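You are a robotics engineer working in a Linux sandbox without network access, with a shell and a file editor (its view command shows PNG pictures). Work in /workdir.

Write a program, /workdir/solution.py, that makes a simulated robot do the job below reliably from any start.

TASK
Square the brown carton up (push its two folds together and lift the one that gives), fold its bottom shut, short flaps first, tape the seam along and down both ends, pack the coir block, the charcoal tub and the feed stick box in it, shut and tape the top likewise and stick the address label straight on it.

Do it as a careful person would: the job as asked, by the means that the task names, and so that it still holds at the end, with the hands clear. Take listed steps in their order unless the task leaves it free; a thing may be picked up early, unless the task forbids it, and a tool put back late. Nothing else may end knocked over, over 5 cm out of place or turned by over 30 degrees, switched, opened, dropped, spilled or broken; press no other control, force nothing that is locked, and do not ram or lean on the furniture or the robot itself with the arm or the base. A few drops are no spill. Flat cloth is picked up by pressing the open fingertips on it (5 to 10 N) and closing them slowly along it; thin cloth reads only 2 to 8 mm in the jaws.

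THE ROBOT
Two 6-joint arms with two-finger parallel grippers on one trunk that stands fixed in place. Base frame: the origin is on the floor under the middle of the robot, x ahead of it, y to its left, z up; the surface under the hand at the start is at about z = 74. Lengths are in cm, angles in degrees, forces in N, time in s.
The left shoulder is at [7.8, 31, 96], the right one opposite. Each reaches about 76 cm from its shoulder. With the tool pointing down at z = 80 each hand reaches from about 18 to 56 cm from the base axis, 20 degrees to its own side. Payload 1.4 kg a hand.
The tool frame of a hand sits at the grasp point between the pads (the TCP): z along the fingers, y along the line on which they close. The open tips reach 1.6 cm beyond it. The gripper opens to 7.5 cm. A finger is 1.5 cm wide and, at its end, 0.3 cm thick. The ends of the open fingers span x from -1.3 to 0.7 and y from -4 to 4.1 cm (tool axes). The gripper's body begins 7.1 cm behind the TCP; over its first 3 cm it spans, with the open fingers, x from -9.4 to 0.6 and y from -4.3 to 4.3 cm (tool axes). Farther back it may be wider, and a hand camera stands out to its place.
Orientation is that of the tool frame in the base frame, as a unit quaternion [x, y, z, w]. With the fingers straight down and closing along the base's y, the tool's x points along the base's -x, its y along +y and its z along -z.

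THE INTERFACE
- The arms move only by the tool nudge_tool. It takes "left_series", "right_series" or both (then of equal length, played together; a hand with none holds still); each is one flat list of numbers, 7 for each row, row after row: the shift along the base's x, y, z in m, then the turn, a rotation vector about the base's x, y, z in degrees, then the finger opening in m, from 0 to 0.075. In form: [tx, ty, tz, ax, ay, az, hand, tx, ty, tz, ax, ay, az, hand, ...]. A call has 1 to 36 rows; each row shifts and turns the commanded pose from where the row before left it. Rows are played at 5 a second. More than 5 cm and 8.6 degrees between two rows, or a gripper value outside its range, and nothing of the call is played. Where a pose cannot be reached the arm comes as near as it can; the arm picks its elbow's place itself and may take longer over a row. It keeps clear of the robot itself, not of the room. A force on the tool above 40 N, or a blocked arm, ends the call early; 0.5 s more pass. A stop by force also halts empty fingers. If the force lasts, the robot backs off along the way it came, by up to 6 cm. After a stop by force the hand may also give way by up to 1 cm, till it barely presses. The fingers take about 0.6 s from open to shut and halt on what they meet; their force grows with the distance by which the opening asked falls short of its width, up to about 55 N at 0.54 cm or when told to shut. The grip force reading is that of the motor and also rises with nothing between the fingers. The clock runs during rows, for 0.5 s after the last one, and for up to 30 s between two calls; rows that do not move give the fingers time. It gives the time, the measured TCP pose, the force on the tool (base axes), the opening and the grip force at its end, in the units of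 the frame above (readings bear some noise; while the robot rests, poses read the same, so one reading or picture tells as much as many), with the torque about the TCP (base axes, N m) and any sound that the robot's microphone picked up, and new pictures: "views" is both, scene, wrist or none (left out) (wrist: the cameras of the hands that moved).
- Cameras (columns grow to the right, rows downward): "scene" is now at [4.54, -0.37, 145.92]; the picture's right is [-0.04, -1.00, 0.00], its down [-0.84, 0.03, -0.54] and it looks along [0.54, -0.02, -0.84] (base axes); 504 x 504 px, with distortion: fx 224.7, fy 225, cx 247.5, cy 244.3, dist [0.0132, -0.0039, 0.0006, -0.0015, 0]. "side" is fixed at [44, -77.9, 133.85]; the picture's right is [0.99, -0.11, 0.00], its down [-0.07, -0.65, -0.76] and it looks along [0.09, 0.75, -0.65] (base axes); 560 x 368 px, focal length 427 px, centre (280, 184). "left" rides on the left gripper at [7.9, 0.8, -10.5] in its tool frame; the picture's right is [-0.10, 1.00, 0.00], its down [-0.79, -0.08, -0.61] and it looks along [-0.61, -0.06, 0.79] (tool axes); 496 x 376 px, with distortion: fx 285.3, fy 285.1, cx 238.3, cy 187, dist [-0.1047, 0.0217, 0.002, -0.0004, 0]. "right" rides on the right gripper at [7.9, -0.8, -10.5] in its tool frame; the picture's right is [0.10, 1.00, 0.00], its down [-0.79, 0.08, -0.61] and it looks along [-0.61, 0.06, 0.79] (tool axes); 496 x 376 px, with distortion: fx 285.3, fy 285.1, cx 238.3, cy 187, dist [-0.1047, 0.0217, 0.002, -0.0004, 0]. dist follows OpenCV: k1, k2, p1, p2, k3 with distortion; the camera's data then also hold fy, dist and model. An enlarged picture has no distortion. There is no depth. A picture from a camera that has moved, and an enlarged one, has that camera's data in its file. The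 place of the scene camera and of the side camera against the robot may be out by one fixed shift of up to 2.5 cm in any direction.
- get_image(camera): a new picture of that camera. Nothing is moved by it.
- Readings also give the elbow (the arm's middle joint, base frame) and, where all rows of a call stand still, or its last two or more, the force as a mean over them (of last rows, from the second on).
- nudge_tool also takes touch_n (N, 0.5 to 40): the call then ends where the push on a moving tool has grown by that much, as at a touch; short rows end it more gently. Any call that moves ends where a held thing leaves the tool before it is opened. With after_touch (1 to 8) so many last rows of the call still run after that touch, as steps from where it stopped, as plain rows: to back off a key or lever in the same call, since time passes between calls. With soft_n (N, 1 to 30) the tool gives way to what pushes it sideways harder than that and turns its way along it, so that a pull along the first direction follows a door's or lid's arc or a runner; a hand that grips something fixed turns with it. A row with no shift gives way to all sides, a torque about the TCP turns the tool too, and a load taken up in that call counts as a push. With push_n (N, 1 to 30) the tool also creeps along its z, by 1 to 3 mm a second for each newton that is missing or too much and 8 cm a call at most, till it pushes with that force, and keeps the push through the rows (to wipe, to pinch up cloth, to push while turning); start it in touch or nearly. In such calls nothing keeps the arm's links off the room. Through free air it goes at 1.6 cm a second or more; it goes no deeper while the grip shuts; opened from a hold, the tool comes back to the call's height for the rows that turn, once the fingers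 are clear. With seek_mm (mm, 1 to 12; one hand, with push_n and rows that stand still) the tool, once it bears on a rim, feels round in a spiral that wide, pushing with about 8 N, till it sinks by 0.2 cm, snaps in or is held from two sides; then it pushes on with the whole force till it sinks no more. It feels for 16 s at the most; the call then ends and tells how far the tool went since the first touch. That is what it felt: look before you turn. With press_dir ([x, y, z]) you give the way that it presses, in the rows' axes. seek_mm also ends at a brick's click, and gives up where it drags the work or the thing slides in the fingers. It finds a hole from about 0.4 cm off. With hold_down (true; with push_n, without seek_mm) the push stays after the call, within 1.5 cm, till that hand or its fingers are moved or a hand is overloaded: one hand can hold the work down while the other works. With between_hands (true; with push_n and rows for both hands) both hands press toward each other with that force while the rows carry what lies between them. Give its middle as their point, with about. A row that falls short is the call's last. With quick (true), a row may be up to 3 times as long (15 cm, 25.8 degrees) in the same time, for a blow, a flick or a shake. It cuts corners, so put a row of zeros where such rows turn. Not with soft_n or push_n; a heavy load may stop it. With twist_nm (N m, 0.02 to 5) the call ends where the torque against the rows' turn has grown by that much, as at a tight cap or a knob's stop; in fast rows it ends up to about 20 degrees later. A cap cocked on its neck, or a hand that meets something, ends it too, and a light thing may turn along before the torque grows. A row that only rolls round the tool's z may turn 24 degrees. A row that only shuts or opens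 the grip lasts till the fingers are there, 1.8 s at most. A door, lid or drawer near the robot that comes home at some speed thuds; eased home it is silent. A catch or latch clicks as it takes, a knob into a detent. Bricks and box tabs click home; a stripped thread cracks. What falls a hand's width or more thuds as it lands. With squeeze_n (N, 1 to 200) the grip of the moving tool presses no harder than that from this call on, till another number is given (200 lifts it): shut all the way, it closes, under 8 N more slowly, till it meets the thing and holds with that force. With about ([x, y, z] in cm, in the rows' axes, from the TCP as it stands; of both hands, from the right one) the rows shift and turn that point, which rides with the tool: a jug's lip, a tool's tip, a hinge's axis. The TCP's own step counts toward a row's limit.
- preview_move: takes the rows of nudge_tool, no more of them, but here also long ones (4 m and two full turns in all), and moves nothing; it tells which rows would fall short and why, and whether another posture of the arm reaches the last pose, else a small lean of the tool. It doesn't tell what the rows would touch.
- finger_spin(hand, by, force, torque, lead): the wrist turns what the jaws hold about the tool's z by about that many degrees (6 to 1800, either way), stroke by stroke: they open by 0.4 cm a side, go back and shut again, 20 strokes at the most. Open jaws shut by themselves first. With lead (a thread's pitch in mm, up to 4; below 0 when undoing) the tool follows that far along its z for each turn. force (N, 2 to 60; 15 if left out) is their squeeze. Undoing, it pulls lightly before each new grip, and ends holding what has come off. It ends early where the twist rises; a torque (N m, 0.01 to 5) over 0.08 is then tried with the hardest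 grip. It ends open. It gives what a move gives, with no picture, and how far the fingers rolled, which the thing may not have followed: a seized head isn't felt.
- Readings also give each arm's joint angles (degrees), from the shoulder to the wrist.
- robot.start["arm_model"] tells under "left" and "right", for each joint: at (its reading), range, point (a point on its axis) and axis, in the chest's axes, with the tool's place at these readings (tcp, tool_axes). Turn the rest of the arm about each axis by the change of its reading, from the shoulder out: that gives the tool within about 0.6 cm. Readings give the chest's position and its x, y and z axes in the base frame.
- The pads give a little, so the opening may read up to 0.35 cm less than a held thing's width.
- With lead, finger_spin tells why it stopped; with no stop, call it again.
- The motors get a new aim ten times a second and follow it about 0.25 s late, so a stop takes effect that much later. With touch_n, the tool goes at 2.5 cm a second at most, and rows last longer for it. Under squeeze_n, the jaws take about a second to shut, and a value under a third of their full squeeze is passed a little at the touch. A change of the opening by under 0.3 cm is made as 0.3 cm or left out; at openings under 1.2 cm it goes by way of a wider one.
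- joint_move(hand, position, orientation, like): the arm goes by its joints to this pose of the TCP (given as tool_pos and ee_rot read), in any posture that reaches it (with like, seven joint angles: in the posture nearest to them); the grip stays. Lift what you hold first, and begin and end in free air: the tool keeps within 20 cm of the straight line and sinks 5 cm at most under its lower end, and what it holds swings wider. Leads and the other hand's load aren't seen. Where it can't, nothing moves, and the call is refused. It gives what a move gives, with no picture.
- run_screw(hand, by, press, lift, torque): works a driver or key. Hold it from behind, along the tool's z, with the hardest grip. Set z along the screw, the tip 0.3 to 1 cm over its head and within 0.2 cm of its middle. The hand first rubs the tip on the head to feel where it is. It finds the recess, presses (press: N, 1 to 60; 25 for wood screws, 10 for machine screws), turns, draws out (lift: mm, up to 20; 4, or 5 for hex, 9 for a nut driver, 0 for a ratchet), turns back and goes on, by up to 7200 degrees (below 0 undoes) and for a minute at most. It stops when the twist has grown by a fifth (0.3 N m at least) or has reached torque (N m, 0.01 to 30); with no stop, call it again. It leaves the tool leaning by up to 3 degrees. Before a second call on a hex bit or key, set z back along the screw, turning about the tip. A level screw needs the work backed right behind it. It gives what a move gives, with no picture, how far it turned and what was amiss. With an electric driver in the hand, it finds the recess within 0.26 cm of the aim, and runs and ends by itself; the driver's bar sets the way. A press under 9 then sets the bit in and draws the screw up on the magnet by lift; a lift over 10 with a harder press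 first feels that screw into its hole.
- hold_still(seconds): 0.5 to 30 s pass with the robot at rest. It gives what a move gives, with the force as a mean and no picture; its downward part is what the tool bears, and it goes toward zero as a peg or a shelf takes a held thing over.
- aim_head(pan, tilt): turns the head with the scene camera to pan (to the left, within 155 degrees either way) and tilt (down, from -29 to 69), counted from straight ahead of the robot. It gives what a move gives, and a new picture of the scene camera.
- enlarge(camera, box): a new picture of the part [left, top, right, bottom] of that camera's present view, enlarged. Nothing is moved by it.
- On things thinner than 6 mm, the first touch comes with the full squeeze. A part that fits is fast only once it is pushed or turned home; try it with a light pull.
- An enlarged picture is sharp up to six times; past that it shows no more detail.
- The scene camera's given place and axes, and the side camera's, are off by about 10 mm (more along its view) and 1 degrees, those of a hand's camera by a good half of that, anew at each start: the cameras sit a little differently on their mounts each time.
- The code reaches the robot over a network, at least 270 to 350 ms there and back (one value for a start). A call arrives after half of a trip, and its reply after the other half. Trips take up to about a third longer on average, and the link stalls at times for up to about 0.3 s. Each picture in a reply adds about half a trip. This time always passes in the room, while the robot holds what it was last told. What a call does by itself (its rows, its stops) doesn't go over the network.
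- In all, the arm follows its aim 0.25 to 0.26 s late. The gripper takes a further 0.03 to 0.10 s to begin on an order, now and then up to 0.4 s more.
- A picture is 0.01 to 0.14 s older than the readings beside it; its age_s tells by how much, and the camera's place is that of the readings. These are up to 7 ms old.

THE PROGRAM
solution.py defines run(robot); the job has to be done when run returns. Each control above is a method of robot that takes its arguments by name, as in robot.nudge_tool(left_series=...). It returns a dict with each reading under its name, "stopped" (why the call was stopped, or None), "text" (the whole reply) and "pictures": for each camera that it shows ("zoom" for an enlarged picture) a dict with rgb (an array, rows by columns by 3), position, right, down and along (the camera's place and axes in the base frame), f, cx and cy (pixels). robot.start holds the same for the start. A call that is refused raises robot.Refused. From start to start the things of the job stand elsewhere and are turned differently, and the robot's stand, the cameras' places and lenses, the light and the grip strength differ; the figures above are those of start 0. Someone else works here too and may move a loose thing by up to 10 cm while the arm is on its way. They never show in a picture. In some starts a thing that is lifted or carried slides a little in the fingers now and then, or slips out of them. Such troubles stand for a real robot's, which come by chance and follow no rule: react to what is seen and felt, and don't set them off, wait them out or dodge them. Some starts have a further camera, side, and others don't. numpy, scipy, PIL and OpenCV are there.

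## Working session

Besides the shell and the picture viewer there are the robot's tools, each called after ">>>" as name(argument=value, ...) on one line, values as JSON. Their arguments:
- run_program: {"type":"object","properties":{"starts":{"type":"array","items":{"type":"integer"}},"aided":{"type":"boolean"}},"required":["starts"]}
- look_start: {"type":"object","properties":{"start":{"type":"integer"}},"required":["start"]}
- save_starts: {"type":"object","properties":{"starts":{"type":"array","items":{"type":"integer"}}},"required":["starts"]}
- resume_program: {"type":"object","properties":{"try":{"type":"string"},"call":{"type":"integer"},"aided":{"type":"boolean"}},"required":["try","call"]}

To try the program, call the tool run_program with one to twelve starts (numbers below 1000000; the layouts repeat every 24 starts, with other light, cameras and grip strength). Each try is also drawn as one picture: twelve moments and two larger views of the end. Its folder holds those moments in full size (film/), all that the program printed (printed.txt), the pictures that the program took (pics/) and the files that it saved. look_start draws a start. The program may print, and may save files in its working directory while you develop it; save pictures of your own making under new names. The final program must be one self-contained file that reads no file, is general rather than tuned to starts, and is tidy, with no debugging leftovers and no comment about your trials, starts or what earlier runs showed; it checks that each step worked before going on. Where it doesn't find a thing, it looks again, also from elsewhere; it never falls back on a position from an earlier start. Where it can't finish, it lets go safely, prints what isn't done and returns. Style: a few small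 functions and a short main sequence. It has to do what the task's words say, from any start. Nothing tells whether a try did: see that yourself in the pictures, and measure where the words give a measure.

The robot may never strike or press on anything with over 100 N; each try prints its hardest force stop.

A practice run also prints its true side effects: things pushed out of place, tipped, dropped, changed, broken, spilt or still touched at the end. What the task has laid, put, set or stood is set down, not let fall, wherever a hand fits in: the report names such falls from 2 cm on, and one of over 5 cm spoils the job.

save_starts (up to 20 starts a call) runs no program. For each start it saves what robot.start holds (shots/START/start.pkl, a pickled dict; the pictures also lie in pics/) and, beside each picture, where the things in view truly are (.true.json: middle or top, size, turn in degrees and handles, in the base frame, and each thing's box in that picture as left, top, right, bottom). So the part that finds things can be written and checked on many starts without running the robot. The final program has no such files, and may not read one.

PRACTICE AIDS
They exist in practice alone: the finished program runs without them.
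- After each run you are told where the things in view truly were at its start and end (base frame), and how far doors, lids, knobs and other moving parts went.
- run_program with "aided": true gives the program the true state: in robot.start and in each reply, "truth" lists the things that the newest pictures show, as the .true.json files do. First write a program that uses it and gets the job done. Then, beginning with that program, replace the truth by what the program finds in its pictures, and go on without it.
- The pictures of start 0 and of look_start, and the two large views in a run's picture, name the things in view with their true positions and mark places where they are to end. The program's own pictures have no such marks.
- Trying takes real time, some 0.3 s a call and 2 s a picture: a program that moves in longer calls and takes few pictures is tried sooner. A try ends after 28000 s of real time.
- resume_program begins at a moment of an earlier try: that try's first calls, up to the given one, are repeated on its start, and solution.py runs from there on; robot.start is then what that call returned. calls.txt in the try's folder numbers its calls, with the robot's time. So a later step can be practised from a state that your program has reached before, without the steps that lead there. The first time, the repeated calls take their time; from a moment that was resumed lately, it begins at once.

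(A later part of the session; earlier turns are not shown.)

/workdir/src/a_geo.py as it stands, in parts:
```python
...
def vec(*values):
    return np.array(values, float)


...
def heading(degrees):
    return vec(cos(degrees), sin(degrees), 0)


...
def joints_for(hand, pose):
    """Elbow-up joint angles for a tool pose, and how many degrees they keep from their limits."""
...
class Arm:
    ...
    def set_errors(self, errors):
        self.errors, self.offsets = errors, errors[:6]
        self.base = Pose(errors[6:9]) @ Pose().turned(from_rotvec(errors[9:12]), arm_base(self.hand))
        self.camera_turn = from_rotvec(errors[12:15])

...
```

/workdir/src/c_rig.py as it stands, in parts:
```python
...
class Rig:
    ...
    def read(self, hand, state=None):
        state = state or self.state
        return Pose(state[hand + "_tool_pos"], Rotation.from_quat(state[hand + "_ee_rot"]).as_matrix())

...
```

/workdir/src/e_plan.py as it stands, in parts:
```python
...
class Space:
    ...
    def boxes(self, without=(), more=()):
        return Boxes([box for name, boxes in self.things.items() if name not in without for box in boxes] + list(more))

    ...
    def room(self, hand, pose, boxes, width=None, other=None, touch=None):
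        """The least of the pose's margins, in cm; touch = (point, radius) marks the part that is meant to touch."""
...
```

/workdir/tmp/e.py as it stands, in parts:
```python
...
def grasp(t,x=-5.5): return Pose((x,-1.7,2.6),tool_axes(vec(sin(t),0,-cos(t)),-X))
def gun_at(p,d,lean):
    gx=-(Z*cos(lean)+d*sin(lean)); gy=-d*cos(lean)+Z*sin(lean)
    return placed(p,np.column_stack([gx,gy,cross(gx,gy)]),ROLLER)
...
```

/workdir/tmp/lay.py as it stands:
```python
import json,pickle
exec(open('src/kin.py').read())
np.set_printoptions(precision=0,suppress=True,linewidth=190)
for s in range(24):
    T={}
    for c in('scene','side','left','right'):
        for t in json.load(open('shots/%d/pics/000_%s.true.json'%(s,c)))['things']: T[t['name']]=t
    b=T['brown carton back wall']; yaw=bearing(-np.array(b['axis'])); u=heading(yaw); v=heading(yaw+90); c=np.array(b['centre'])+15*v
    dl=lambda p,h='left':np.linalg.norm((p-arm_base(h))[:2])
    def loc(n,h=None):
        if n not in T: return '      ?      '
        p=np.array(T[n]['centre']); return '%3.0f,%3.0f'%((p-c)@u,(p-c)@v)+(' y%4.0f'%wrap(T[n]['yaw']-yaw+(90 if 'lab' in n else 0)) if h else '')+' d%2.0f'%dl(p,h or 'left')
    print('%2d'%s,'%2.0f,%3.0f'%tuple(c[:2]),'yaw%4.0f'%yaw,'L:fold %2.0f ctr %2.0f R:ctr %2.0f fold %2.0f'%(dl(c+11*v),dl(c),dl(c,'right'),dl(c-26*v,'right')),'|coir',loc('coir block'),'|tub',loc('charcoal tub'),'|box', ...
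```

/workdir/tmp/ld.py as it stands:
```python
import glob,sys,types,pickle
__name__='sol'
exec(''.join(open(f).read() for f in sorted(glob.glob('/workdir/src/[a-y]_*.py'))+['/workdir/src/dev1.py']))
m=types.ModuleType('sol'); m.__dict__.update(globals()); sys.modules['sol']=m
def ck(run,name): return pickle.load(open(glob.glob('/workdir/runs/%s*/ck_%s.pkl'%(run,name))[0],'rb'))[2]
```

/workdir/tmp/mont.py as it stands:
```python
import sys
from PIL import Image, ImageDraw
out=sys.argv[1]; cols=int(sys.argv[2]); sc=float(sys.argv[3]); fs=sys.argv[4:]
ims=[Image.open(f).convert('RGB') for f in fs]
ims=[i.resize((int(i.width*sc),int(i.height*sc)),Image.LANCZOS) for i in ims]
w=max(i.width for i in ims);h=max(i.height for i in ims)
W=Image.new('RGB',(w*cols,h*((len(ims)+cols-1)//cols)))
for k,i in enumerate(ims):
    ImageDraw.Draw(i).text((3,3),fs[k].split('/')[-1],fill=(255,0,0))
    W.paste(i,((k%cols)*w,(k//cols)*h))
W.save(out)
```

```bash
cd /workdir && cat src/b_view.py src/d_cal.py; cat tmp/t.py; cat tmp/last.sh; python3 tmp/lay.py; ls runs; ls runs/033_start0 runs/033_start0/pics | head -60
```

```text
# ---------------------------------------------------------------- pictures

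class View:
    """A picture together with the camera that took it."""

    def __init__(self, picture):
        self.rgb = np.asarray(picture["rgb"])
        axes = np.column_stack([picture["right"], picture["down"], picture["along"]])
        self.camera = Pose(picture["position"], Rotation.from_matrix(axes).as_matrix())
        self.focal = vec(picture["f"], picture.get("fy", picture["f"]))
        self.centre = vec(picture["cx"], picture["cy"])
        self.dist = np.array(picture.get("dist", [0] * 5), float)
        self.size = vec(*self.rgb.shape[1::-1])

    def pixels(self, points):
        p = self.camera.inverse() @ points
        depth = np.maximum(p[..., 2], 0.5)
        x, y = np.clip(p[..., 0] / depth, -1.6, 1.6), np.clip(p[..., 1] / depth, -1.6, 1.6)
        k1, k2, p1, p2, _ = self.dist
        r2 = x * x + y * y
        gain = 1 + k1 * r2 + k2 * r2 * r2
        return self.centre + self.focal * np.stack([x * gain + 2 * p1 * x * y + p2 * (r2 + 2 * x * x),
                                                    y * gain + p1 * (r2 + 2 * y * y) + 2 * p2 * x * y], -1)

    def rays(self, pixels):
        flat = (np.asarray(pixels, float).reshape(-1, 1, 2) - self.centre) / self.focal
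        flat = cv2.undistortPoints(flat, np.eye(3), self.dist)[:, 0]
        rays = np.column_stack([flat, np.ones(len(flat))]) @ self.camera.axes.T
        return rays.reshape(np.shape(pixels)[:-1] + (3,))

    def on_plane(self, pixels, point, normal=Z):
        rays, eye = self.rays(pixels), self.camera.pos
        return eye + rays * (np.dot(point - eye, normal) / (rays @ normal))[..., None]

    def shows(self, pixels, border=2):
        return ((pixels > border) & (pixels < self.size - 1 - border)).all(-1)

    def warmth(self):
        """How much redder than blue each pixel is; card stands out from the table by this."""
        rgb = self.rgb.astype(np.float32)
        return cv2.GaussianBlur((rgb[..., 0] - rgb[..., 2]) / (rgb.sum(2) + 10), (0, 0), 0.7)


def sample(image, pixels, order=1):
    return map_coordinates(image, [pixels[..., 1], pixels[..., 0]], order=order, mode="nearest")


class Edges:
    """Points along the straight edges of a thing, each with the way out of the thing."""

    def __init__(self, segments, spacing=0.5):
        rows = [(a + (b - a) * part, unit(b - a), out)
                for a, b, out in (np.array(s, float) for s in segments)
                for part in np.linspace(0, 1, max(2, int(norm(b - a) / spacing)))]
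        self.points, self.along, self.out = (np.array(column) for column in zip(*rows))

    def in_view(self, view, pose):
        """The points' pixels and the outward normals of the edges there."""
        at = view.pixels(pose @ self.points)
        normal = (view.pixels(pose @ (self.points + 0.1 * self.along)) - at)[:, ::-1] * (1, -1)
        normal /= np.linalg.norm(normal, axis=1, keepdims=True) + 1e-9
        outward = ((view.pixels(pose @ (self.points + 0.1 * self.out)) - at) * normal).sum(1)
        return at, normal * np.sign(outward)[:, None]


class Match:
    """Where a picture shows the card's edges, looked for within `reach` pixels of where they should be."""

    def __init__(self, view, edges, pose, reach, shift=(0, 0)):
        at, normal = edges.in_view(view, pose)
        at = at + shift
        steps = np.arange(-reach - 1.5, reach + 1.6, 0.5)
        lines = at[:, None] + normal[:, None] * steps[:, None]
        warmth = sample(view.warmth(), lines)
        dark = cv2.dilate((view.rgb.max(2) < 0.45 * np.percentile(view.rgb, 80)).astype(np.uint8), np.ones((5, 5)))
        hidden = (sample(dark, lines, 0) > 0) | ~view.shows(lines)
        drop = (warmth[:, :-4] - warmth[:, 4:]) * ~(hidden[:, :-4] | hidden[:, 4:])
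        drop *= warmth[:, 4:] < 0.6 * warmth[:, :-4] + 0.02
        best = drop[:, 1:-1].argmax(1) + 1
        before, peak, after = (drop[np.arange(len(at)), best + k] for k in (-1, 0, 1))
        offset = steps[best + 2] + 0.25 * (before - after) / np.minimum(before - 2 * peak + after, -1e-6)
        found = (peak > 0.035) & (before > 0) & (after > 0)
        self.view, self.points = view, edges.points[found]
        self.pixels, self.normal = (at + normal * offset[:, None])[found], normal[found]

    def misfit(self, pose):
        return ((self.view.pixels(pose @ self.points) - self.pixels) * self.normal).sum(1)


def best_shift(view, edges, pose, reach):
    """The shift in the picture that lays the most of these edges on edges of card."""
    at, normal = edges.in_view(view, pose)
    warmth = cv2.GaussianBlur(view.warmth(), (0, 0), 2.5)
    grid = np.arange(-reach, reach + 1, 3.0)
    shifts = np.stack(np.meshgrid(grid, grid), -1).reshape(-1, 1, 2)
    drop = sample(warmth, at + shifts - 7 * normal) - sample(warmth, at + shifts + 7 * normal)
    return shifts[(np.clip(drop, -0.15, 0.15) * view.shows(at + shifts)).sum(1).argmax(), 0]


def fingertips(pictures):
    """The pixels of the two open fingertips, from hand pictures with bright things behind them."""
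    bright = np.percentile([p.max(2) for p in pictures], 75, axis=0).astype(np.float32)
    bright = cv2.resize(bright, None, fx=4, fy=4, interpolation=cv2.INTER_CUBIC)
    rows = len(bright)
    limit = (np.percentile(bright[rows * 2 // 3:], 20) + np.median(bright[rows // 4:rows // 2])) / 2
    mask = cv2.morphologyEx((bright < limit).astype(np.uint8), cv2.MORPH_OPEN, np.ones((5, 5)))
    mask[:rows * 3 // 10] = 0
    labels = cv2.connectedComponents(mask)[1]
    v, u = np.nonzero(labels == np.bincount(labels[rows * 3 // 4:].ravel())[1:].argmax() + 1)
    pixels = (np.column_stack([u, v]) + 0.5) / 4 - 0.5
    tips = []
    for side in (-1, 1):
        half = pixels[(pixels[:, 0] - bright.shape[1] / 8) * side > 25]
        height = half @ vec(-0.3 * side, -1)
        tips.append(half[height > height.max() - 1].mean(0))
    return np.array(tips)


# ---------------------------------------------------------------- calibration on the flat carton

FLAT_MIDDLE = vec(0, -7.5, 1)
FLAT_CORNERS = np.array([(u, v, 0.8) for u in (-12.7, 12.7) for v in (-26, 11)])
FLAT_EDGES = Edges([edge for s in (-1, 1) for edge in (
    ((12.7 * s, -24.5, 1.25), (12.7 * s, -5, 1.25), (s, 0, 0)),
    ((12.7 * s, -3, 0.3), (12.7 * s, 10, 0.3), (s, 0, 0)),
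    ((6 * s, 10.7, 0.5), (11.5 * s, 10.7, 0.5), Y),
    ((6 * s, -25.7, 1.2), (11.5 * s, -25.7, 1.2), -Y),
    ((0.3 * s, 11.1, 0.6), (4 * s, 11.1, 0.6), Y),
    ((0.3 * s, -26.1, 1.1), (4 * s, -26.1, 1.1), -Y))])
ARM_SPREAD = vec(1, 1.5, 1.5, 5, 3, 4, 2, 2, 1.5, 1, 1, 1, 0.5, 0.5, 0.5)
HEAD_SPREAD = vec(1.5, 1.5, 1.5, 1, 1, 1)


def looking_pose(hand, eye, target, fingers_side):
    """The tool pose that puts the hand's camera at eye, with the target just above the fingers."""
    down = tool_axes(target - eye, fingers_side)
    axes = np.column_stack([-down[:, 1], down[:, 0], down[:, 2]]) @ rot(X, -11)
    return Pose(eye, axes) @ hand_camera(hand).inverse()


def lowest(pose):
    return (pose @ np.array([(0, 4, 2), (0, -4, 2), (10, 0, -10), (-10, 4, -7), (-10, -4, -7)]))[:, 2].min()


def survey_poses(rig, hand, middle, count):
    """Looking poses above the carton that differ as much as can be in the wrist's joints."""
    arm, options = rig.arms[hand], []
    for back in (-24, -14, -4, 4):
        for aside in (-22, -11, 0, 11, 22):
            for height in (26, 33):
                for side in range(0, 360, 30):
                    pose = looking_pose(hand, middle + vec(back, aside, height), middle, heading(side))
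                    q, margin = arm.joints(pose)
                    if margin > 8 and lowest(pose) > TABLE + 13 and (pose @ hand_camera(hand)).pos[0] > 21 and q[1] > -25 and abs(q[4]) < 60:
                        options.append((q, pose))
    weight = vec(1, 0.5, 0.5, 1, 1, 0.5)
    chosen = [min(options, key=lambda o: o[1].axes[2, 2] + abs(o[0][5]) / 300)]
    while len(chosen) < count:
        chosen.append(max(options, key=lambda o: min(norm((o[0] - c[0]) * weight) for c in chosen)))
    ordered = chosen[:1]
    while len(ordered) < count:
        left = [c for c in chosen if not any(c is o for o in ordered)]
        ordered.append(min(left, key=lambda c: norm(c[0] - ordered[-1][0])))
    return [pose for _, pose in ordered]


class Survey:
    """Fits the errors of both arms and of the head to pictures of the flat carton."""

    def __init__(self, rig, carton):
        self.rig, self.matches = rig, []
        self.eye = np.array(rig.robot.start["pictures"]["scene"]["position"])
        self.start = vec(*carton.pos[:2], bearing(carton.axes[:, 0]))
        self.spread = np.concatenate([ARM_SPREAD, ARM_SPREAD, HEAD_SPREAD, (4, 4, 4)])
        self.values = np.zeros(len(self.spread))
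        self.apply(self.values)

    def apply(self, values):
        for arm, errors in zip(self.rig.arms.values(), (values[:15], values[15:30])):
            arm.set_errors(errors)
        self.rig.head = Pose(values[30:33]) @ Pose().turned(from_rotvec(values[33:36]), self.eye)
        self.carton = level(*(self.start + values[36:]))

    def misfit(self, values):
        self.apply(values)
        parts = [values / self.spread]
        for hand, arm in self.rig.arms.items():
            for q in self.anchors(hand):
                parts.append((arm.pose_at(q).pos - tool_pose(hand, q).pos) / 0.7)
        for match in self.matches:
            self.rig.locate(match.view)
            pixels = match.misfit(self.carton) / match.scale
            parts.append(0.25 * np.sign(pixels) * np.sqrt(np.log1p(pixels ** 2)))
        return np.concatenate(parts)

    @staticmethod
    def anchors(hand):
        """Postures with the hand straight down, where the readings place the fingertips well."""
        return [joints_for(hand, Pose((x, y * SIDE[hand], 80), DOWN))[0] for x, y in ((32, 32), (32, 8), (48, 20))]

    def solve(self):
        self.values = least_squares(self.misfit, self.values, x_scale=self.spread, max_nfev=12).x
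        self.apply(self.values)

    def add(self, view, reach):
        """Takes a picture into the fit, if it shows enough of the carton's outline."""
        edges, own = FLAT_EDGES, np.zeros(6)
        pose = lambda x: Pose(x[:3]) @ self.carton.turned(from_rotvec(x[3:]), view.camera.pos)
        shift = best_shift(view, edges, self.carton, reach)
        for window in (18, 10, 5, 3):
            match = Match(view, edges, pose(own), window, shift)
            own = least_squares(lambda x: np.r_[match.misfit(pose(x)), x[:3] / 2, x[3:] / 4], own,
                                loss="cauchy", f_scale=window / 6).x
            shift = (0, 0)
        if (abs(match.misfit(pose(own))) < 1).sum() < 70:
            return False
        self.matches.append(match)
        for match.scale in (20.0, 1.5):
            self.solve()
        return True


def find_mount(arm, views):
    """Where the hand's camera sits on its mount, from the fingertips in its pictures."""
    tips, view = fingertips([v.rgb for v in views]), copy.copy(views[0])

    def misfit(shift):
        view.camera = view.nominal + shift
        return (view.pixels([(0.6, -3.9, 1.6), (0.6, 3.9, 1.6)]) - tips).ravel()
    fit = least_squares(misfit, np.zeros(3))
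    if abs(fit.fun).max() < 4 and norm(fit.x) < 3:
        arm.mount = fit.x


exec(open('/workdir/tmp/ld.py').read())
job=ck('033','square'); rig=job.rig; S=job.space
for a in rig.arms.values(): a.set_errors(np.zeros(15))
S.things={'table':S.things['table']}
MID=vec(0,0,7.8)
def at(c,phi,lift=1):
    R=rot(c.pose.axes[:,1],phi); p=c.pose.turned(R,c.pose@MID); h=12.7*abs(sin(phi))+7.8*abs(cos(phi))
    return c.changed(pose=p+Z*(h-7.8+lift*(0<phi<90)))
for x,y in((38,-12),(38,-24),(45,-12),(45,-20),(50,-28),(53,-20)):
  for yaw in(-15,0,15):
    c=Carton(level(x,y,yaw),90); cs=[at(c,p) for p in(0,30,60,90)]; B=[S.boxes(more=k.boxes()) for k in cs]; out=[]
    for h in SIDE:
        s=SIDE[h]; best=(-9,)
        for beta in(-35,-20,0,20,35,50):
            for psi in range(0,360,15):
                side=vec(cos(psi),0,sin(psi)); ax=tool_axes(-s*Y*cos(beta)+side*sin(beta),side) if 1 else 0
                ax=tool_axes(-s*Y*cos(beta)-side*sin(beta),-side*cos(beta)+s*Y*sin(beta))
                g=placed(vec(0,s*11.3,7.8),ax,TIP)
                r=min(S.room(h,k.pose@g,b,7,touch=(k.pose@(g@TIP),5)) for k,b in zip(cs,B))
                best=max(best,(round(r,1),beta,psi))
        out.append(best)
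    print(x,y,yaw,[tuple(map(float,o)) for o in out])
#!/bin/bash
# usage: last.sh cols scale [n last pics]
R=$(ls -d /workdir/runs/* | tail -1); cd $R/pics
python3 /workdir/tmp/mont.py /workdir/tmp/a.png $1 $2 $(ls *.png | grep -v ^000 | grep -E "${4:-zoom}" | tail -${3:-12})
echo $R; tail -1 $R/calls.txt
 0 45,-14 yaw  -3 L:fold 52 ctr 59 R:ctr 43 fold 39 |coir   2, 17 d50 |tub  22, 13 d70 |box   4, 30 d47 |lab  16, 27 y  10 d60 |gun   4,-35 y   8 d45
 1 43,-14 yaw  -0 L:fold 50 ctr 58 R:ctr 40 fold 38 |coir  -9, 18 d39 |tub  -8, 30 d33 |box   3, 28 d43 |lab  12, 22 y   0 d54 |gun       ?      
 2 37, -9 yaw  -2 L:fold 42 ctr 50 R:ctr 38 fold 30 |coir   3, 22 d39 |tub  -9, 27 d26 |box   3, 33 d36 |lab  20, 24 y   9 d54 |gun  10,-33 y  14 d42
 3 46, -5 yaw   3 L:fold 46 ctr 53 R:ctr 48 fold 42 |coir  -7, 20 d36 |tub   3, 28 d42 |box   3, 18 d45 |lab  13, 22 y -12 d53 |gun   4,-33 y  -2 d47
 4 45,-18 yaw  -2 L:fold 54 ctr 62 R:ctr 41 fold 41 |coir  -4, 17 d47 |tub -17, 26 d31 |box  -9, 27 d38 |lab  10, 22 y -24 d56 |gun       ?      
 5 38, -7 yaw  23 L:fold 39 ctr 49 R:ctr 39 fold 42 |coir  -1, 20 d30 |tub   9, 16 d39 |box   8, 28 d29 |lab  23, 14 y -24 d49 |gun       ?      
 6 43,-14 yaw   2 L:fold 49 ctr 57 R:ctr 41 fold 39 |coir -13, 15 d37 |tub -17, 29 d24 |box  -8, 24 d35 |lab   9, 21 y -16 d50 |gun       ?      
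 7 44,-26 yaw  37 L:fold 57 ctr 68 R:ctr 38 fold 56 |coir   8, 19 d48 |tub  14, 24 d45 |box  20, 15 d55 |lab  27,  6 y -31 d66 |gun -16,-32 y -38 d54
 8 41,-22 yaw  21 L:fold 52 ctr 62 R:ctr 36 fold 47 |coir   6, 23 d42 |tub  15, 14 d55 |box  18, 24 d49 |lab  30, 15 y -15 d63 |gun  -6,-38 y -11 d52
 9 33,-18 yaw  23 L:fold 44 ctr 55 R:ctr 30 fold 40 |coir   3, 22 d35 |tub  14, 21 d40 |box  19, 28 d36 |lab  26, 18 y -26 d49 |gun  -7,-34 y -34 d41
10 38,-13 yaw  -7 L:fold 46 ctr 54 R:ctr 36 fold 30 |coir  -6, 15 d39 |tub  -9, 25 d31 |box   6, 20 d47 |lab  15, 21 y -19 d55 |gun  12,-33 y  13 d43
11 37,-19 yaw   9 L:fold 48 ctr 58 R:ctr 33 fold 38 |coir   6, 17 d46 |tub  -5, 24 d35 |box   8, 27 d41 |lab  22, 18 y -29 d57 |gun   1,-42 y  -4 d49
12 50, -9 yaw -30 L:fold 57 ctr 58 R:ctr 49 fold 31 |coir -21, 12 d36 |tub -27, 19 d31 |box -14, 24 d45 |lab  -2, 26 y   9 d57 |gun  18,-31 y  43 d47
13 29,-17 yaw  10 L:fold 42 ctr 53 R:ctr 27 fold 31 |coir   3, 27 d30 |tub  17, 15 d48 |box  16, 26 d39 |lab  28, 21 y -16 d52 |gun       ?      
14 39,-16 yaw  20 L:fold 46 ctr 56 R:ctr 36 fold 43 |coir  -0, 20 d37 |tub   5, 32 d30 |box  15, 24 d43 |lab  26, 18 y -18 d56 |gun  -6,-36 y -12 d45
15 43,-10 yaw  -0 L:fold 47 ctr 54 R:ctr 42 fold 37 |coir  -9, 18 d36 |tub -12, 27 d27 |box   2, 22 d43 |lab  12, 22 y   0 d52 |gun       ?      
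16 49,-16 yaw  10 L:fold 54 ctr 63 R:ctr 45 fold 49 |coir   1, 19 d48 |tub   0, 29 d42 |box  13, 26 d54 |lab  21, 18 y -17 d65 |gun  -0,-33 y   9 d52
17 34, -8 yaw -26 L:fold 43 ctr 47 R:ctr 35 fold 16 |coir -17, 14 d26 |tub -23, 23 d18 |box  -8, 19 d33 |lab  -0, 26 y  48 d41 |gun  14,-33 y  27 d30
18 43,-16 yaw  26 L:fold 48 ctr 59 R:ctr 40 fold 49 |coir   0, 20 d40 |tub   5, 30 d33 |box  15, 22 d45 |lab  23, 16 y -12 d55 |gun       ?      
19 42,-14 yaw   9 L:fold 48 ctr 57 R:ctr 39 fold 41 |coir  -7, 19 d37 |tub  -4, 29 d32 |box   9, 23 d46 |lab  18, 16 y -18 d57 |gun       ?      
20 45,-15 yaw  16 L:fold 50 ctr 60 R:ctr 42 fold 47 |coir   3, 19 d46 |tub   5, 27 d41 |box  15, 22 d52 |lab  24, 18 y -15 d61 |gun       ?      
21 53,-24 yaw  -0 L:fold 64 ctr 72 R:ctr 47 fold 51 |coir  -9, 18 d53 |tub -15, 29 d41 |box   3, 18 d62 |lab  12, 22 y   0 d67 |gun       ?      
22 40,-21 yaw   6 L:fold 52 ctr 61 R:ctr 35 fold 41 |coir  -3, 21 d42 |tub   0, 31 d37 |box   8, 19 d51 |lab  22, 18 y -18 d62 |gun   6,-35 y   9 d51
23 53,-24 yaw   5 L:fold 63 ctr 72 R:ctr 47 fold 53 |coir  -3, 17 d56 |tub -11, 26 d45 |box   3, 26 d55 |lab  15, 21 y  -1 d69 |gun       ?      
003_start0
004_start0
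005_start1
006_start1
007_start1
008_start1
009_start1
010_start1
011_start1
012_start1
013_start1
014_start1
015_start1
015_start15
016_start1
016_start15
016_start21
017_start0
018_start0
019_start0
020_start0
021_start0
022_start0
023_start0
024_start0
025_start0
026_start0
027_start0
028_start0
029_start0
030_start0
031_start0
032_start0
033_start0
runs/033_start0:
calls.txt
ck_ease.pkl
ck_square.pkl
film
film.png
pics
printed.txt
solution.py

runs/033_start0/pics:
055_zoom.json
055_zoom.png
067_zoom.json
067_zoom.png
070_zoom.json
070_zoom.png
072_zoom.json
072_zoom.png
076_zoom.json
076_zoom.png
082_zoom.json
082_zoom.png
083_zoom.json
083_zoom.png
086_zoom.json
086_zoom.png
087_zoom.json
087_zoom.png
090_zoom.json
090_zoom.png
093_zoom.json
093_zoom.png
095_zoom.json
095_zoom.png
```

View /workdir/start0/pics/000_scene.png

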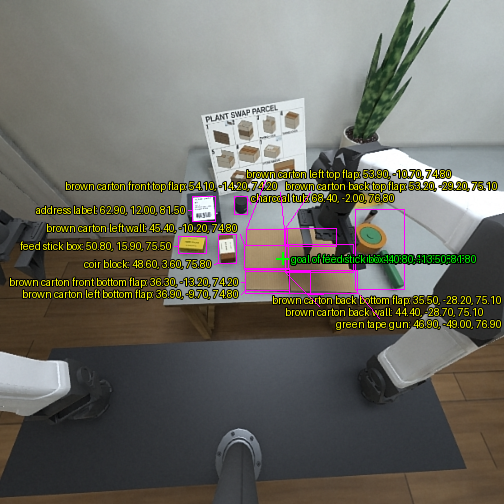

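View /workdir/start0/pics/000_side.png

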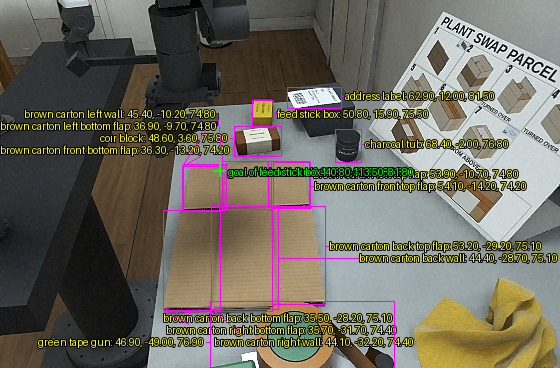

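```bash
cd /workdir && python3 tmp/mont.py tmp/a.png 2 1.0 runs/033_start0/pics/093_zoom.png runs/033_start0/pics/095_zoom.png; cat runs/033_start0/printed.txt; ls runs/033_start0/film; cat shots/0/pics/000_scene.true.json 2>/dev/null | head -c 3500; ls shots/0 shots/0/pics
```

```text
table r tip [ -2.92 -27.23   0.14] cmd [ -2.92 -27.23   0.14] F [ 3. -1.  2.] stopped in row 7 (right hand): the force
table l tip [-13.75   0.08   0.08] cmd [-13.75   0.08   0.08] F [-1.  0.  1.] stopped in row 17 (left hand): the force
hold l tip [-12.31   0.18  -0.15] cmd [-14.55   1.76  -2.68] F [-5.  1. 22.] 
push l tip [-12.29   0.08  -0.07] cmd [-14.54   0.33  -2.44] F [-4.  1. 20.] 
push r tip [ -3.16 -25.96   0.09] cmd [ -3.43 -23.98   0.39] F [-2. -9.  5.] 
arc30 l tip [-12.25   0.1   -0.07] cmd [-14.54   0.33  -2.44] F [-3.  1. 20.] 
arc30 r tip [ -2.77 -24.18   6.66] cmd [ -3.32 -22.28   7.14] F [-0. -7. -0.] 
    carton [ 45.5  -13.58  74.09] u [ 1.   -0.05 -0.  ] v [0.05 1.   0.  ] ang 28.0  err 0.05
arc60 l tip [-12.25   0.1   -0.07] cmd [-14.54   0.33  -2.44] F [-3.  0. 20.] 
arc60 r tip [ -2.74 -19.72  11.83] cmd [ -3.11 -17.74  12.1 ] F [ 1. -7.  5.] 
    carton [ 45.5  -13.56  74.08] u [ 1.   -0.05  0.  ] v [ 0.05  1.   -0.  ] ang 54.6  err 0.06
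arc85 l tip [-12.25   0.1   -0.07] cmd [-14.54   0.33  -2.44] F [-3.  1. 20.] 
arc85 r tip [ -3.06 -12.29  13.62] cmd [ -3.02 -11.55  13.71] F [-2. -3.  1.] 
    carton [ 45.5  -13.54  74.07] u [ 1.   -0.05  0.  ] v [0.05 1.   0.  ] ang 86.0  err 0.07
   released carton [ 45.56 -13.55  74.1 ] u [ 1.   -0.05  0.  ] v [0.05 1.   0.  ] ang 31.6  err 0.07
-- ease done, call 54, t 158
at l tip [-0.99 11.04  1.39] cmd [-1.   11.21  1.3 ] F [-0. -0.  1.] 
at r tip [ -1.25 -22.19   7.64] cmd [ -1.   -21.92   7.9 ] F [ 4. -2. -1.] 
   at carton [ 45.56 -13.51  74.1 ] u [ 1.   -0.06  0.  ] v [0.06 1.   0.  ] ang 31.0  err 0.07
sq l tip [-1.23  3.65  0.99] cmd [-1.1   3.25  1.66] F [-1.  1.  1.] 
sq r tip [ -1.08 -13.8   14.71] cmd [ -1.06 -13.5   14.97] F [ 3. -3. -0.] 
   108 carton [ 45.2  -21.59  74.38] u [ 1.   -0.05  0.  ] v [ 0.05  1.   -0.03] ang 106.0  err 0.06
   left off carton [ 45.2  -21.2   74.08] u [ 1.   -0.05  0.  ] v [ 0.05  1.   -0.  ] ang 114.4  err 0.07
top r tip [-1.4  -6.52 10.21] cmd [-1.   -6.83  8.97] F [ 3. -5. 13.] 
   top carton [ 45.12 -19.14  74.06] u [ 1.   -0.09  0.  ] v [ 0.09  1.   -0.  ] ang 135.0  err 0.06
   released carton [ 45.23 -19.16  74.08] u [ 1.   -0.09 -0.  ] v [0.09 1.   0.  ] ang 85.8  err 0.08
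-- square done, call 70, t 194
00_109s.png
01_117s.png
02_125s.png
03_125s.png
04_135s.png
05_145s.png
06_154s.png
07_165s.png
08_179s.png
09_179s.png
10_189s.png
11_195s.png
{"time_s": 0.0, "things": [{"name": "coir block", "centre": [48.6, 3.6, 75.8], "size": [10.0, 5.2, 3.6], "yaw": 7.0, "tilt": 0, "foot_top_z": [74.0, 77.6], "box": [218, 234, 236, 263]}, {"name": "brown carton inside", "top": [40.8, -13.5, 81.8], "size": [20.8, 13.8], "yaw": -93.0}, {"name": "charcoal tub", "centre": [68.4, -2.0, 76.8], "size": [5.2, 5.2, 5.6], "yaw": -6.0, "tilt": 0, "foot_top_z": [74.0, 79.6], "box": [234, 196, 247, 214]}, {"name": "feed stick box", "centre": [50.8, 15.9, 75.5], "size": [8.5, 4.8, 3.0], "yaw": -97.0, "tilt": 0, "foot_top_z": [74.0, 77.0], "box": [178, 236, 206, 253]}, {"name": "address label", "centre": [62.9, 12.0, 81.5], "size": [7.6, 11.4, 0.0], "yaw": -83.0, "tilt": 0, "foot_top_z": [81.4, 81.6], "box": [192, 196, 215, 221]}, {"name": "brown carton back bottom flap", "centre": [35.5, -28.2, 75.1], "handles": [[32.3, -31.6, 75.1]], "moves": "turns", "axis": [-0.06, -1.0, 0.0], "pivot": [39.3, -28.4, 75.1], "now": 0.0, "shut_open": [90.0, 0.0], "box": [289, 270, 357, 293]}, {"name": "brown carton front bottom flap", "centre": [36.3, -13.2, 74.2], "handles": [[33.6, -9.5, 74.2]], "moves": "turns", "axis": [0.06, 1.0, 0.0], "pivot": [40.2, -13.4, 74.2], "now": 0.0, "shut_open": [90.0, 0.0], "box": [245, 271, 310, 293]}, {"name": "brown carton right bottom flap", "centre": [35.7, -31.7, 74.4], "handles": [[32.8, -29.1, 74.4]], "moves": "turns", "axis": [0.06, 1.0, -0.03], "pivot": [39.5, -31.9, 74.4], "now": -0.0, "shut_open": [90.0, 0.0]}, {"name": "brown carton left bottom flap", "centre": [36.9, -9.7, 74.8], "handles": [[33.8, -12.0, 74.9]], "moves": "turns", "axis":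 [-0.06, -1.0, 0.03], "pivot": [40.8, -10.0, 74.8], "now": 0.0, "shut_open": [90.0, 0.0], "box": [245, 268, 289, 290]}, {"name": "brown carton back wall", "centre": [44.4, -28.7, 75.1], "moves": "turns", "axis": [-1.0, 0.06, 0.0], "pivot": [43.7, -39.7, 74.9], "now": 178.0, "shut_open": [90.0, 0.0], "box": [285, 244, 353, 272]}, {"name": "brown carton right wall", "centre": [44.1, -32.2, 74.4], "moves": "turns", "axis": [-1.0, 0.06, 0.0], "pivot": [44.6, -24.7, 74.3], "now": 2.0, "shut_open": [90.0, 0.0]}, {"name": "brown carton left wall", "centre": [45.4, -10.2, 74.8], "moves": "turns", "axis": [-1.0, 0.06, 0.0], "pivot": [45.0, -17.7, 74.9], "now": 2.0, "shut_open": [90.0, 0.0], "box": [244, 245, 288, 269]}, {"name": "brown carton back top flap", "centre": [53.2, -29.2, 75.1], "handles": [[56.2, -29.4, 75.1]], "moves": "turns", "axis": [0.06, 1.0, 0.0], "pivot": [49.4, -29.0, 75.1], "now": 0.0, "shut_open": [90.0, 0.0], "box": [285, 228, 336, 246]}, {"name": "brown carton front top flap", "centre": [54.1, -14.2, 74.2], "handles": [[57.1, -14.4, 74.2]], "moves": "turns", "axis": [-0.06, -1.0, 0.0], "pivot": [50.3, -14.0, 74.2], "now": 0.0, "shut_open": [90.0, 0.0], "box": [284, 229, 287, 244]}, {"name": "brown carton left top flap", "centre": [53.9, -10.7, 74.8], "handles": [[56.9, -10.9, 74.8]], "moves": "turns", "axis": [0.06, 1.0, -0.03], "pivot": [50.1, -10.5, 74.8], "now": 0.0, "shut_open": [90.0, 0.0], "box": [246, 229, 285, 245]}, {"name": "green tape gun", "centre": [46.9, -49.0, 76.9], "size": [30.7, 12.5, 5.8], "yaw": 5.0, "tilt": 0, "foot_top_z": [74.0, 79.8], "handles": [[37.8, -51.5, 76.9]], "box": [355, 209, 404, 289]}]}shots/0:
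pics
start.pkl

shots/0/pics:
000_left.json
000_left.png
000_left.true.json
000_right.json
000_right.png
000_right.true.json
000_scene.json
000_scene.png
000_scene.true.json
000_side.json
000_side.png
000_side.true.json
```

View /workdir/runs/033_start0/film.png

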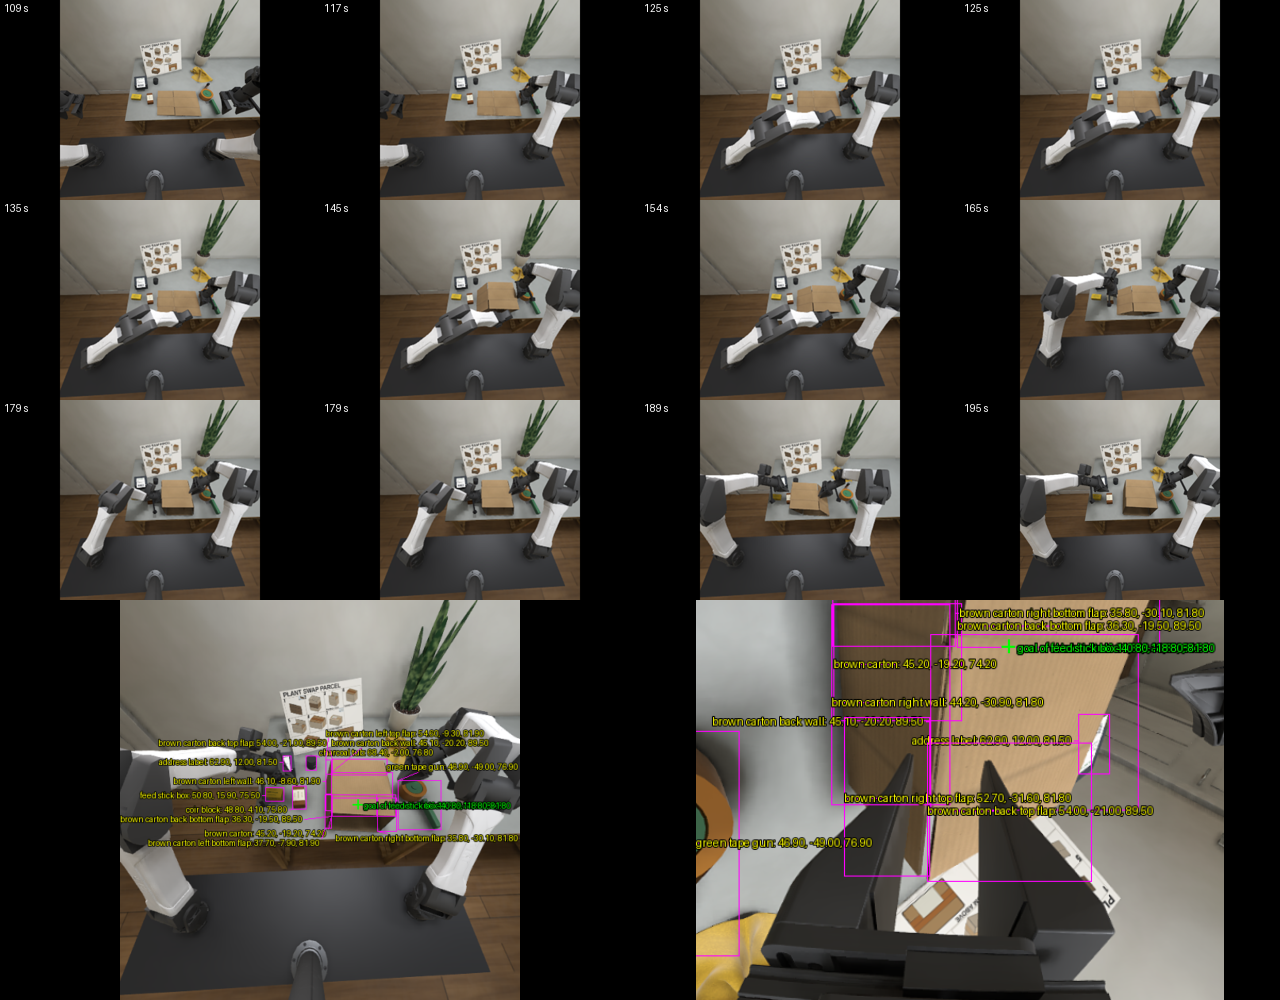

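```bash
cd /workdir && cat > tmp/t.py <<'EOF'
exec(open('/workdir/tmp/ld.py').read())
exec(open('/workdir/tmp/e.py').read())
job=ck('033','square'); rig=job.rig; S=job.space
for a in rig.arms.values(): a.set_errors(np.zeros(15))
S.things={'table':S.things['table']}
B=S.boxes()
def path(c,d,top):
    e=heading(d); c=vec(*c,top)
    P=[(c-e*12.5-Z*5,-5),(c-e*12.5,0),(c-e*8+Z*1.2,15),(c+Z*1.2,25),(c+e*11+Z*1.2,40),(c+e*12.5-Z*2,60),(c+e*12.5-Z*6,60),(c+e*12.5-Z*6,35)]
    return [gun_at(p,e,l) for p,l in P]
for top in (91.8,84.5):
  print('top',top)
  for c in((38,-20),(38,-8),(38,4),(45,-20),(45,-8),(45,4),(52,-20),(52,-8)):
    row=[]
    for d in(90,105,120,135,150,165,180,195,210,240,270):
        best=max((min(S.room('right',g@grasp(t),B,2.2) for g in path(c,d,top)),t) for t in(-30,-15,0,15,30))
        row.append('%d:%4.1f/%d'%(d,*best) if best[0]>-1 else '%d: -- '%d)
    print(c,' '.join(row))
EOF
python3 tmp/t.py
```

```text
top 91.8
(38, -20) 90: --  105: --  120: --  135: --  150: --  165: --  180: --  195: --  210: --  240: --  270: -- 
(38, -8) 90: --  105: --  120: --  135: --  150: --  165: --  180: --  195: --  210: --  240: --  270: -- 
(38, 4) 90: --  105: --  120: --  135: --  150: --  165: --  180: --  195: --  210: --  240: --  270: -- 
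(45, -20) 90: --  105: --  120: --  135: --  150: --  165: --  180: --  195: --  210: --  240: --  270: -- 
(45, -8) 90: --  105: --  120: --  135: --  150: --  165: --  180: --  195: --  210: --  240: --  270: -- 
(45, 4) 90: --  105: --  120: --  135: --  150: --  165: --  180: --  195: --  210: --  240: --  270: -- 
(52, -20) 90: --  105: --  120: --  135: --  150: --  165: --  180: --  195: --  210: --  240: --  270: -- 
(52, -8) 90: --  105: --  120: --  135: --  150: --  165: --  180: --  195: --  210: --  240: --  270: -- 
top 84.5
(38, -20) 90: --  105: --  120: --  135: --  150: --  165: --  180: --  195: --  210: --  240: --  270: -- 
(38, -8) 90: --  105: --  120: --  135: --  150: --  165: --  180: --  195: --  210: --  240: --  270: -- 
(38, 4) 90: --  105: --  120: --  135: --  150: --  165: --  180: --  195: --  210: --  240: --  270: -- 
(45, -20) 90: --  105: --  120: --  135: --  150: --  165: --  180: --  195: --  210: --  240: --  270: -- 
(45, -8) 90: --  105: --  120: --  135: --  150: --  165: --  180: --  195: --  210: --  240: --  270: -- 
(45, 4) 90: --  105: --  120: --  135: --  150: --  165: --  180: --  195: --  210: --  240: --  270: -- 
(52, -20) 90: --  105: --  120: --  135: --  150: --  165: --  180: --  195: --  210: --  240: --  270: -- 
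(52, -8) 90: --  105: --  120: --  135: --  150: --  165: --  180: --  195: --  210: --  240: --  270: -- 
```

```bash
cd /workdir && cat > tmp/t.py <<'EOF'
exec(open('/workdir/tmp/ld.py').read())
exec(open('/workdir/tmp/e.py').read())
for top in (91.8,84.5):
 for d in (150,180,210):
  e=heading(d); c=vec(45,-12,top)
  P=[(c-e*12.5-Z*5,-5),(c-e*12.5,0),(c-e*8+Z*1.2,15),(c+Z*1.2,25),(c+e*11+Z*1.2,40),(c+e*12.5-Z*2,60),(c+e*12.5-Z*6,60),(c+e*12.5-Z*6,35)]
  print(top,d)
  for p,l in P[::2]+P[-1:]:
    o=[]
    for t in(0,30):
      g=gun_at(p,e,l)@grasp(t); q,m=joints_for('right',g); o.append('%s %s %.0f'%(g.pos.round(0),q.round(0),m))
    print('  ',l,*o)
EOF
python3 tmp/t.py
```

```text
91.8 150
   -5 [ 60. -20. 106.] [  -6.   38.  102.  -50.  -66. -175.] -57 [ 60. -20. 106.] [ -6.  36.  68.  43. -54. 133.] -15
   15 [ 51. -15. 113.] [  0.  14. 121. -45. -60. 165.] -47 [ 51. -15. 113.] [  2.   5.  99.  26. -41. 134.] -16
   40 [ 27.  -1. 110.] [ 41. -25. 160. -45. -19. 140.] -22 [ 27.  -1. 110.] [ 58. -35. 141.   8.  16. 143.] -25
   60 [21.  2. 99.] [ 58.  15. 173. -98.  -2. 120.] -10 [21.  2. 99.] [ 80. -14. 164. -39.  45. 132.] -14
   35 [ 27.  -1. 104.] [ 42.  -4. 169. -75. -18. 145.] -27 [ 27.  -1. 104.] [ 56. -31. 153.  -7.  13. 147.] -29
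91.8 180
   -5 [ 63. -12. 106.] [   2.   60.   62.  -31.  -88. -175.] -57 [ 63. -12. 106.] [  2.  68.  14. 100. -60.  94.] -33
   15 [ 51. -12. 113.] [  2.  31.  95. -37. -88. 165.] -47 [ 51. -12. 113.] [  2.  36.  52.  73. -59.  94.] 10
   40 [ 24. -12. 110.] [  5. -22. 158. -46. -85. 140.] -22 [ 24. -12. 110.] [  7. -41. 138.  35. -55.  99.] 19
   60 [ 17. -12.  99.] [   7.   14.  181. -106.  -83.  120.] -18 [ 17. -12.  99.] [ 14. -83. 177.  18. -47. 100.] -2
   35 [ 24. -12. 104.] [  5.  -2. 167. -75. -85. 145.] -27 [ 24. -12. 104.] [  7. -39. 151.  25. -56. 100.] 18
91.8 210
   -5 [ 60.  -3. 106.] [ 11.  85.  14. 171. -71.   5.] -83 [ 60.  -3. 106.] [ 12.  72.  14. 126. -54.  58.] -72
   15 [ 50.  -9. 113.] [  8.  78.  14. 178. -68. -15.] -90 [ 50.  -9. 113.] [  7.  62.  14. 128. -58.  45.] -40
   40 [ 27. -22. 110.] [ -9.  33.  97. 140. -51. -40.] -52 [ 27. -22. 110.] [-17.  13.  98. 117. -56.  -7.] -29
   60 [ 21. -26.  99.] [-17.  40. 115. 115. -43. -60.] -27 [ 21. -26.  99.] [-31.  20. 126. 100. -53. -44.] -12
   35 [ 27. -22. 104.] [-10.  41. 102. 128. -50. -35.] -40 [ 27. -22. 104.] [-16.  16. 107. 103. -54.  -1.] -15
84.5 150
   -5 [ 60. -20.  99.] [  -6.   49.  103.  -62.  -66. -175.] -57 [ 60. -20.  99.] [ -6.  39.  81.  28. -54. 133.] -15
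   15 [ 51. -15. 106.] [  0.  24. 127. -62. -60. 165.] -47 [ 51. -15. 106.] [  2.   8. 113.   9. -41. 134.] -16
   40 [ 27.  -1. 103.] [ 41.  -1. 169. -78. -19. 140.] -22 [ 27.  -1. 103.] [ 58. -30. 156. -12.  16. 143.] -25
   60 [21.  2. 91.] [  58.   55.  168. -132.   -2.  120.] -44 [21.  2. 91.] [ 80.  18. 169. -76.  45. 132.] -14
   35 [27. -1. 97.] [  42.   34.  170. -114.  -18.  145.] -27 [27. -1. 97.] [ 56. -17. 166. -34.  13. 147.] -29
84.5 180
   -5 [ 63. -12.  99.] [   2.   68.   63.  -41.  -88. -175.] -57 [ 63. -12.  99.] [  2.  75.  14.  93. -60.  94.] -24
   15 [ 51. -12. 106.] [  2.  39. 101. -50. -88. 165.] -47 [ 51. -12. 106.] [  2.  33.  73.  55. -59.  94.] 24
   40 [ 24. -12. 103.] [  5.   1. 167. -78. -85. 140.] -22 [ 24. -12. 103.] [  7. -40. 155.  18. -55.  99.] 19
   60 [ 17. -12.  91.] [   7.   68.  174. -152.  -83.  120.] -64 [ 17. -12.  91.] [  14. -113.  192.   33.  -47.  100.] -25
   35 [ 24. -12.  97.] [   5.   34.  168. -112.  -85.  145.] -27 [ 24. -12.  97.] [  7. -29. 165.   1. -56. 100.] 10
84.5 210
   -5 [60. -3. 99.] [ 11.  91.  14. 165. -71.   5.] -77 [60. -3. 99.] [ 12.  78.  14. 120. -54.  58.] -65
   15 [ 50.  -9. 106.] [  8.  85.  14. 171. -68. -15.] -83 [ 50.  -9. 106.] [  7.  69.  14. 122. -58.  45.] -34
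   40 [ 27. -22. 103.] [ -9.  42. 101. 127. -51. -40.] -39 [ 27. -22. 103.] [-17.  17. 110. 101. -56.  -7.] -13
   60 [ 21. -26.  91.] [-17.  54. 113. 103. -43. -60.] -15 [ 21. -26.  91.] [-31.  33. 129.  83. -53. -44.] 5
   35 [ 27. -22.  97.] [-10.  52. 102. 116. -50. -35.] -28 [ 27. -22.  97.] [-16.  24. 116.  87. -54.  -1.] 1
```

```bash
cd /workdir && for r in 023 024 025 026 027; do echo $r; ls runs/${r}_start0/pics | grep png | tr '\n' ' '; echo; done; cat runs/027_start0/printed.txt | cut -c1-200 | head -40
```

```text
023
052_scene.png 056_right.png 057_zoom.png 062_right.png 063_zoom.png 
024
052_scene.png 053_zoom.png 054_zoom.png 058_right.png 061_right.png 062_zoom.png 065_right.png 066_zoom.png 071_zoom.png 077_zoom.png 078_zoom.png 079_right.png 
025
080_right.png 085_zoom.png 088_zoom.png 089_zoom.png 094_zoom.png 097_zoom.png 098_zoom.png 104_zoom.png 106_zoom.png 108_zoom.png 
026

027
079_zoom.png 081_zoom.png 082_zoom.png 088_zoom.png 090_zoom.png 091_zoom.png 098_zoom.png 100_zoom.png 101_zoom.png 
press roller [48.19 -9.26 75.97] cmd [ 47.85 -10.25  75.17] F [-0. -1.  7.] T [-0.33, 0.27, 0.01] w 2.18 
pull roller [43.28 -8.93 76.02] cmd [41.86 -9.94 75.17] F [ 5. -1.  4.] T [-0.11, -0.02, 0.09] w 2.18 
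press roller [ 41.54 -12.32  76.91] cmd [ 41.63 -12.28  76.77] F [ 1.  0. -3.] T [0.06, 0.0, 0.02] w 2.18 
pull roller [ 35.53 -11.89  76.76] cmd [ 35.64 -11.96  76.77] F [ 3. -0. -4.] T [0.08, 0.03, 0.02] w 2.18 
press roller [ 39.12 -26.16  76.37] cmd [ 38.76 -26.57  75.53] F [ 0. -1.  3.] T [0.13, 0.13, 0.03] w 2.18 
pull roller [ 35.41 -21.72  76.52] cmd [ 34.67 -22.18  75.53] F [ 1. -3.  4.] T [-0.03, 0.31, 0.05] w 2.18 
-- lay3 done, call 75, t 187ls: cannot access 'runs/026_start0/pics': No such file or directory
```

```bash
cd /workdir && python3 tmp/mont.py tmp/a.png 3 0.9 runs/024_start0/pics/053_zoom.png runs/024_start0/pics/054_zoom.png runs/024_start0/pics/058_right.png runs/025_start0/pics/085_zoom.png runs/027_start0/pics/079_zoom.png runs/027_start0/pics/081_zoom.png; ls runs/017_start0/pics runs/018_start0/pics runs/019_start0/pics | grep png | tr '\n' ' '
```

```text
000_left.png 000_right.png 000_scene.png 000_side.png 002_zoom.png 005_right.png 008_right.png 010_right.png 013_right.png 016_right.png 018_right.png 021_right.png 025_left.png 027_left.png 030_left.png 033_left.png 036_left.png 039_left.png 042_left.png 045_scene.png 046_scene.png 046_scene.png 050_left.png 051_zoom.png 054_left.png 055_zoom.png 047_scene.png 058_zoom.png 060_zoom.png 063_zoom.png 065_zoom.png 067_zoom.png 070_zoom.png 
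```

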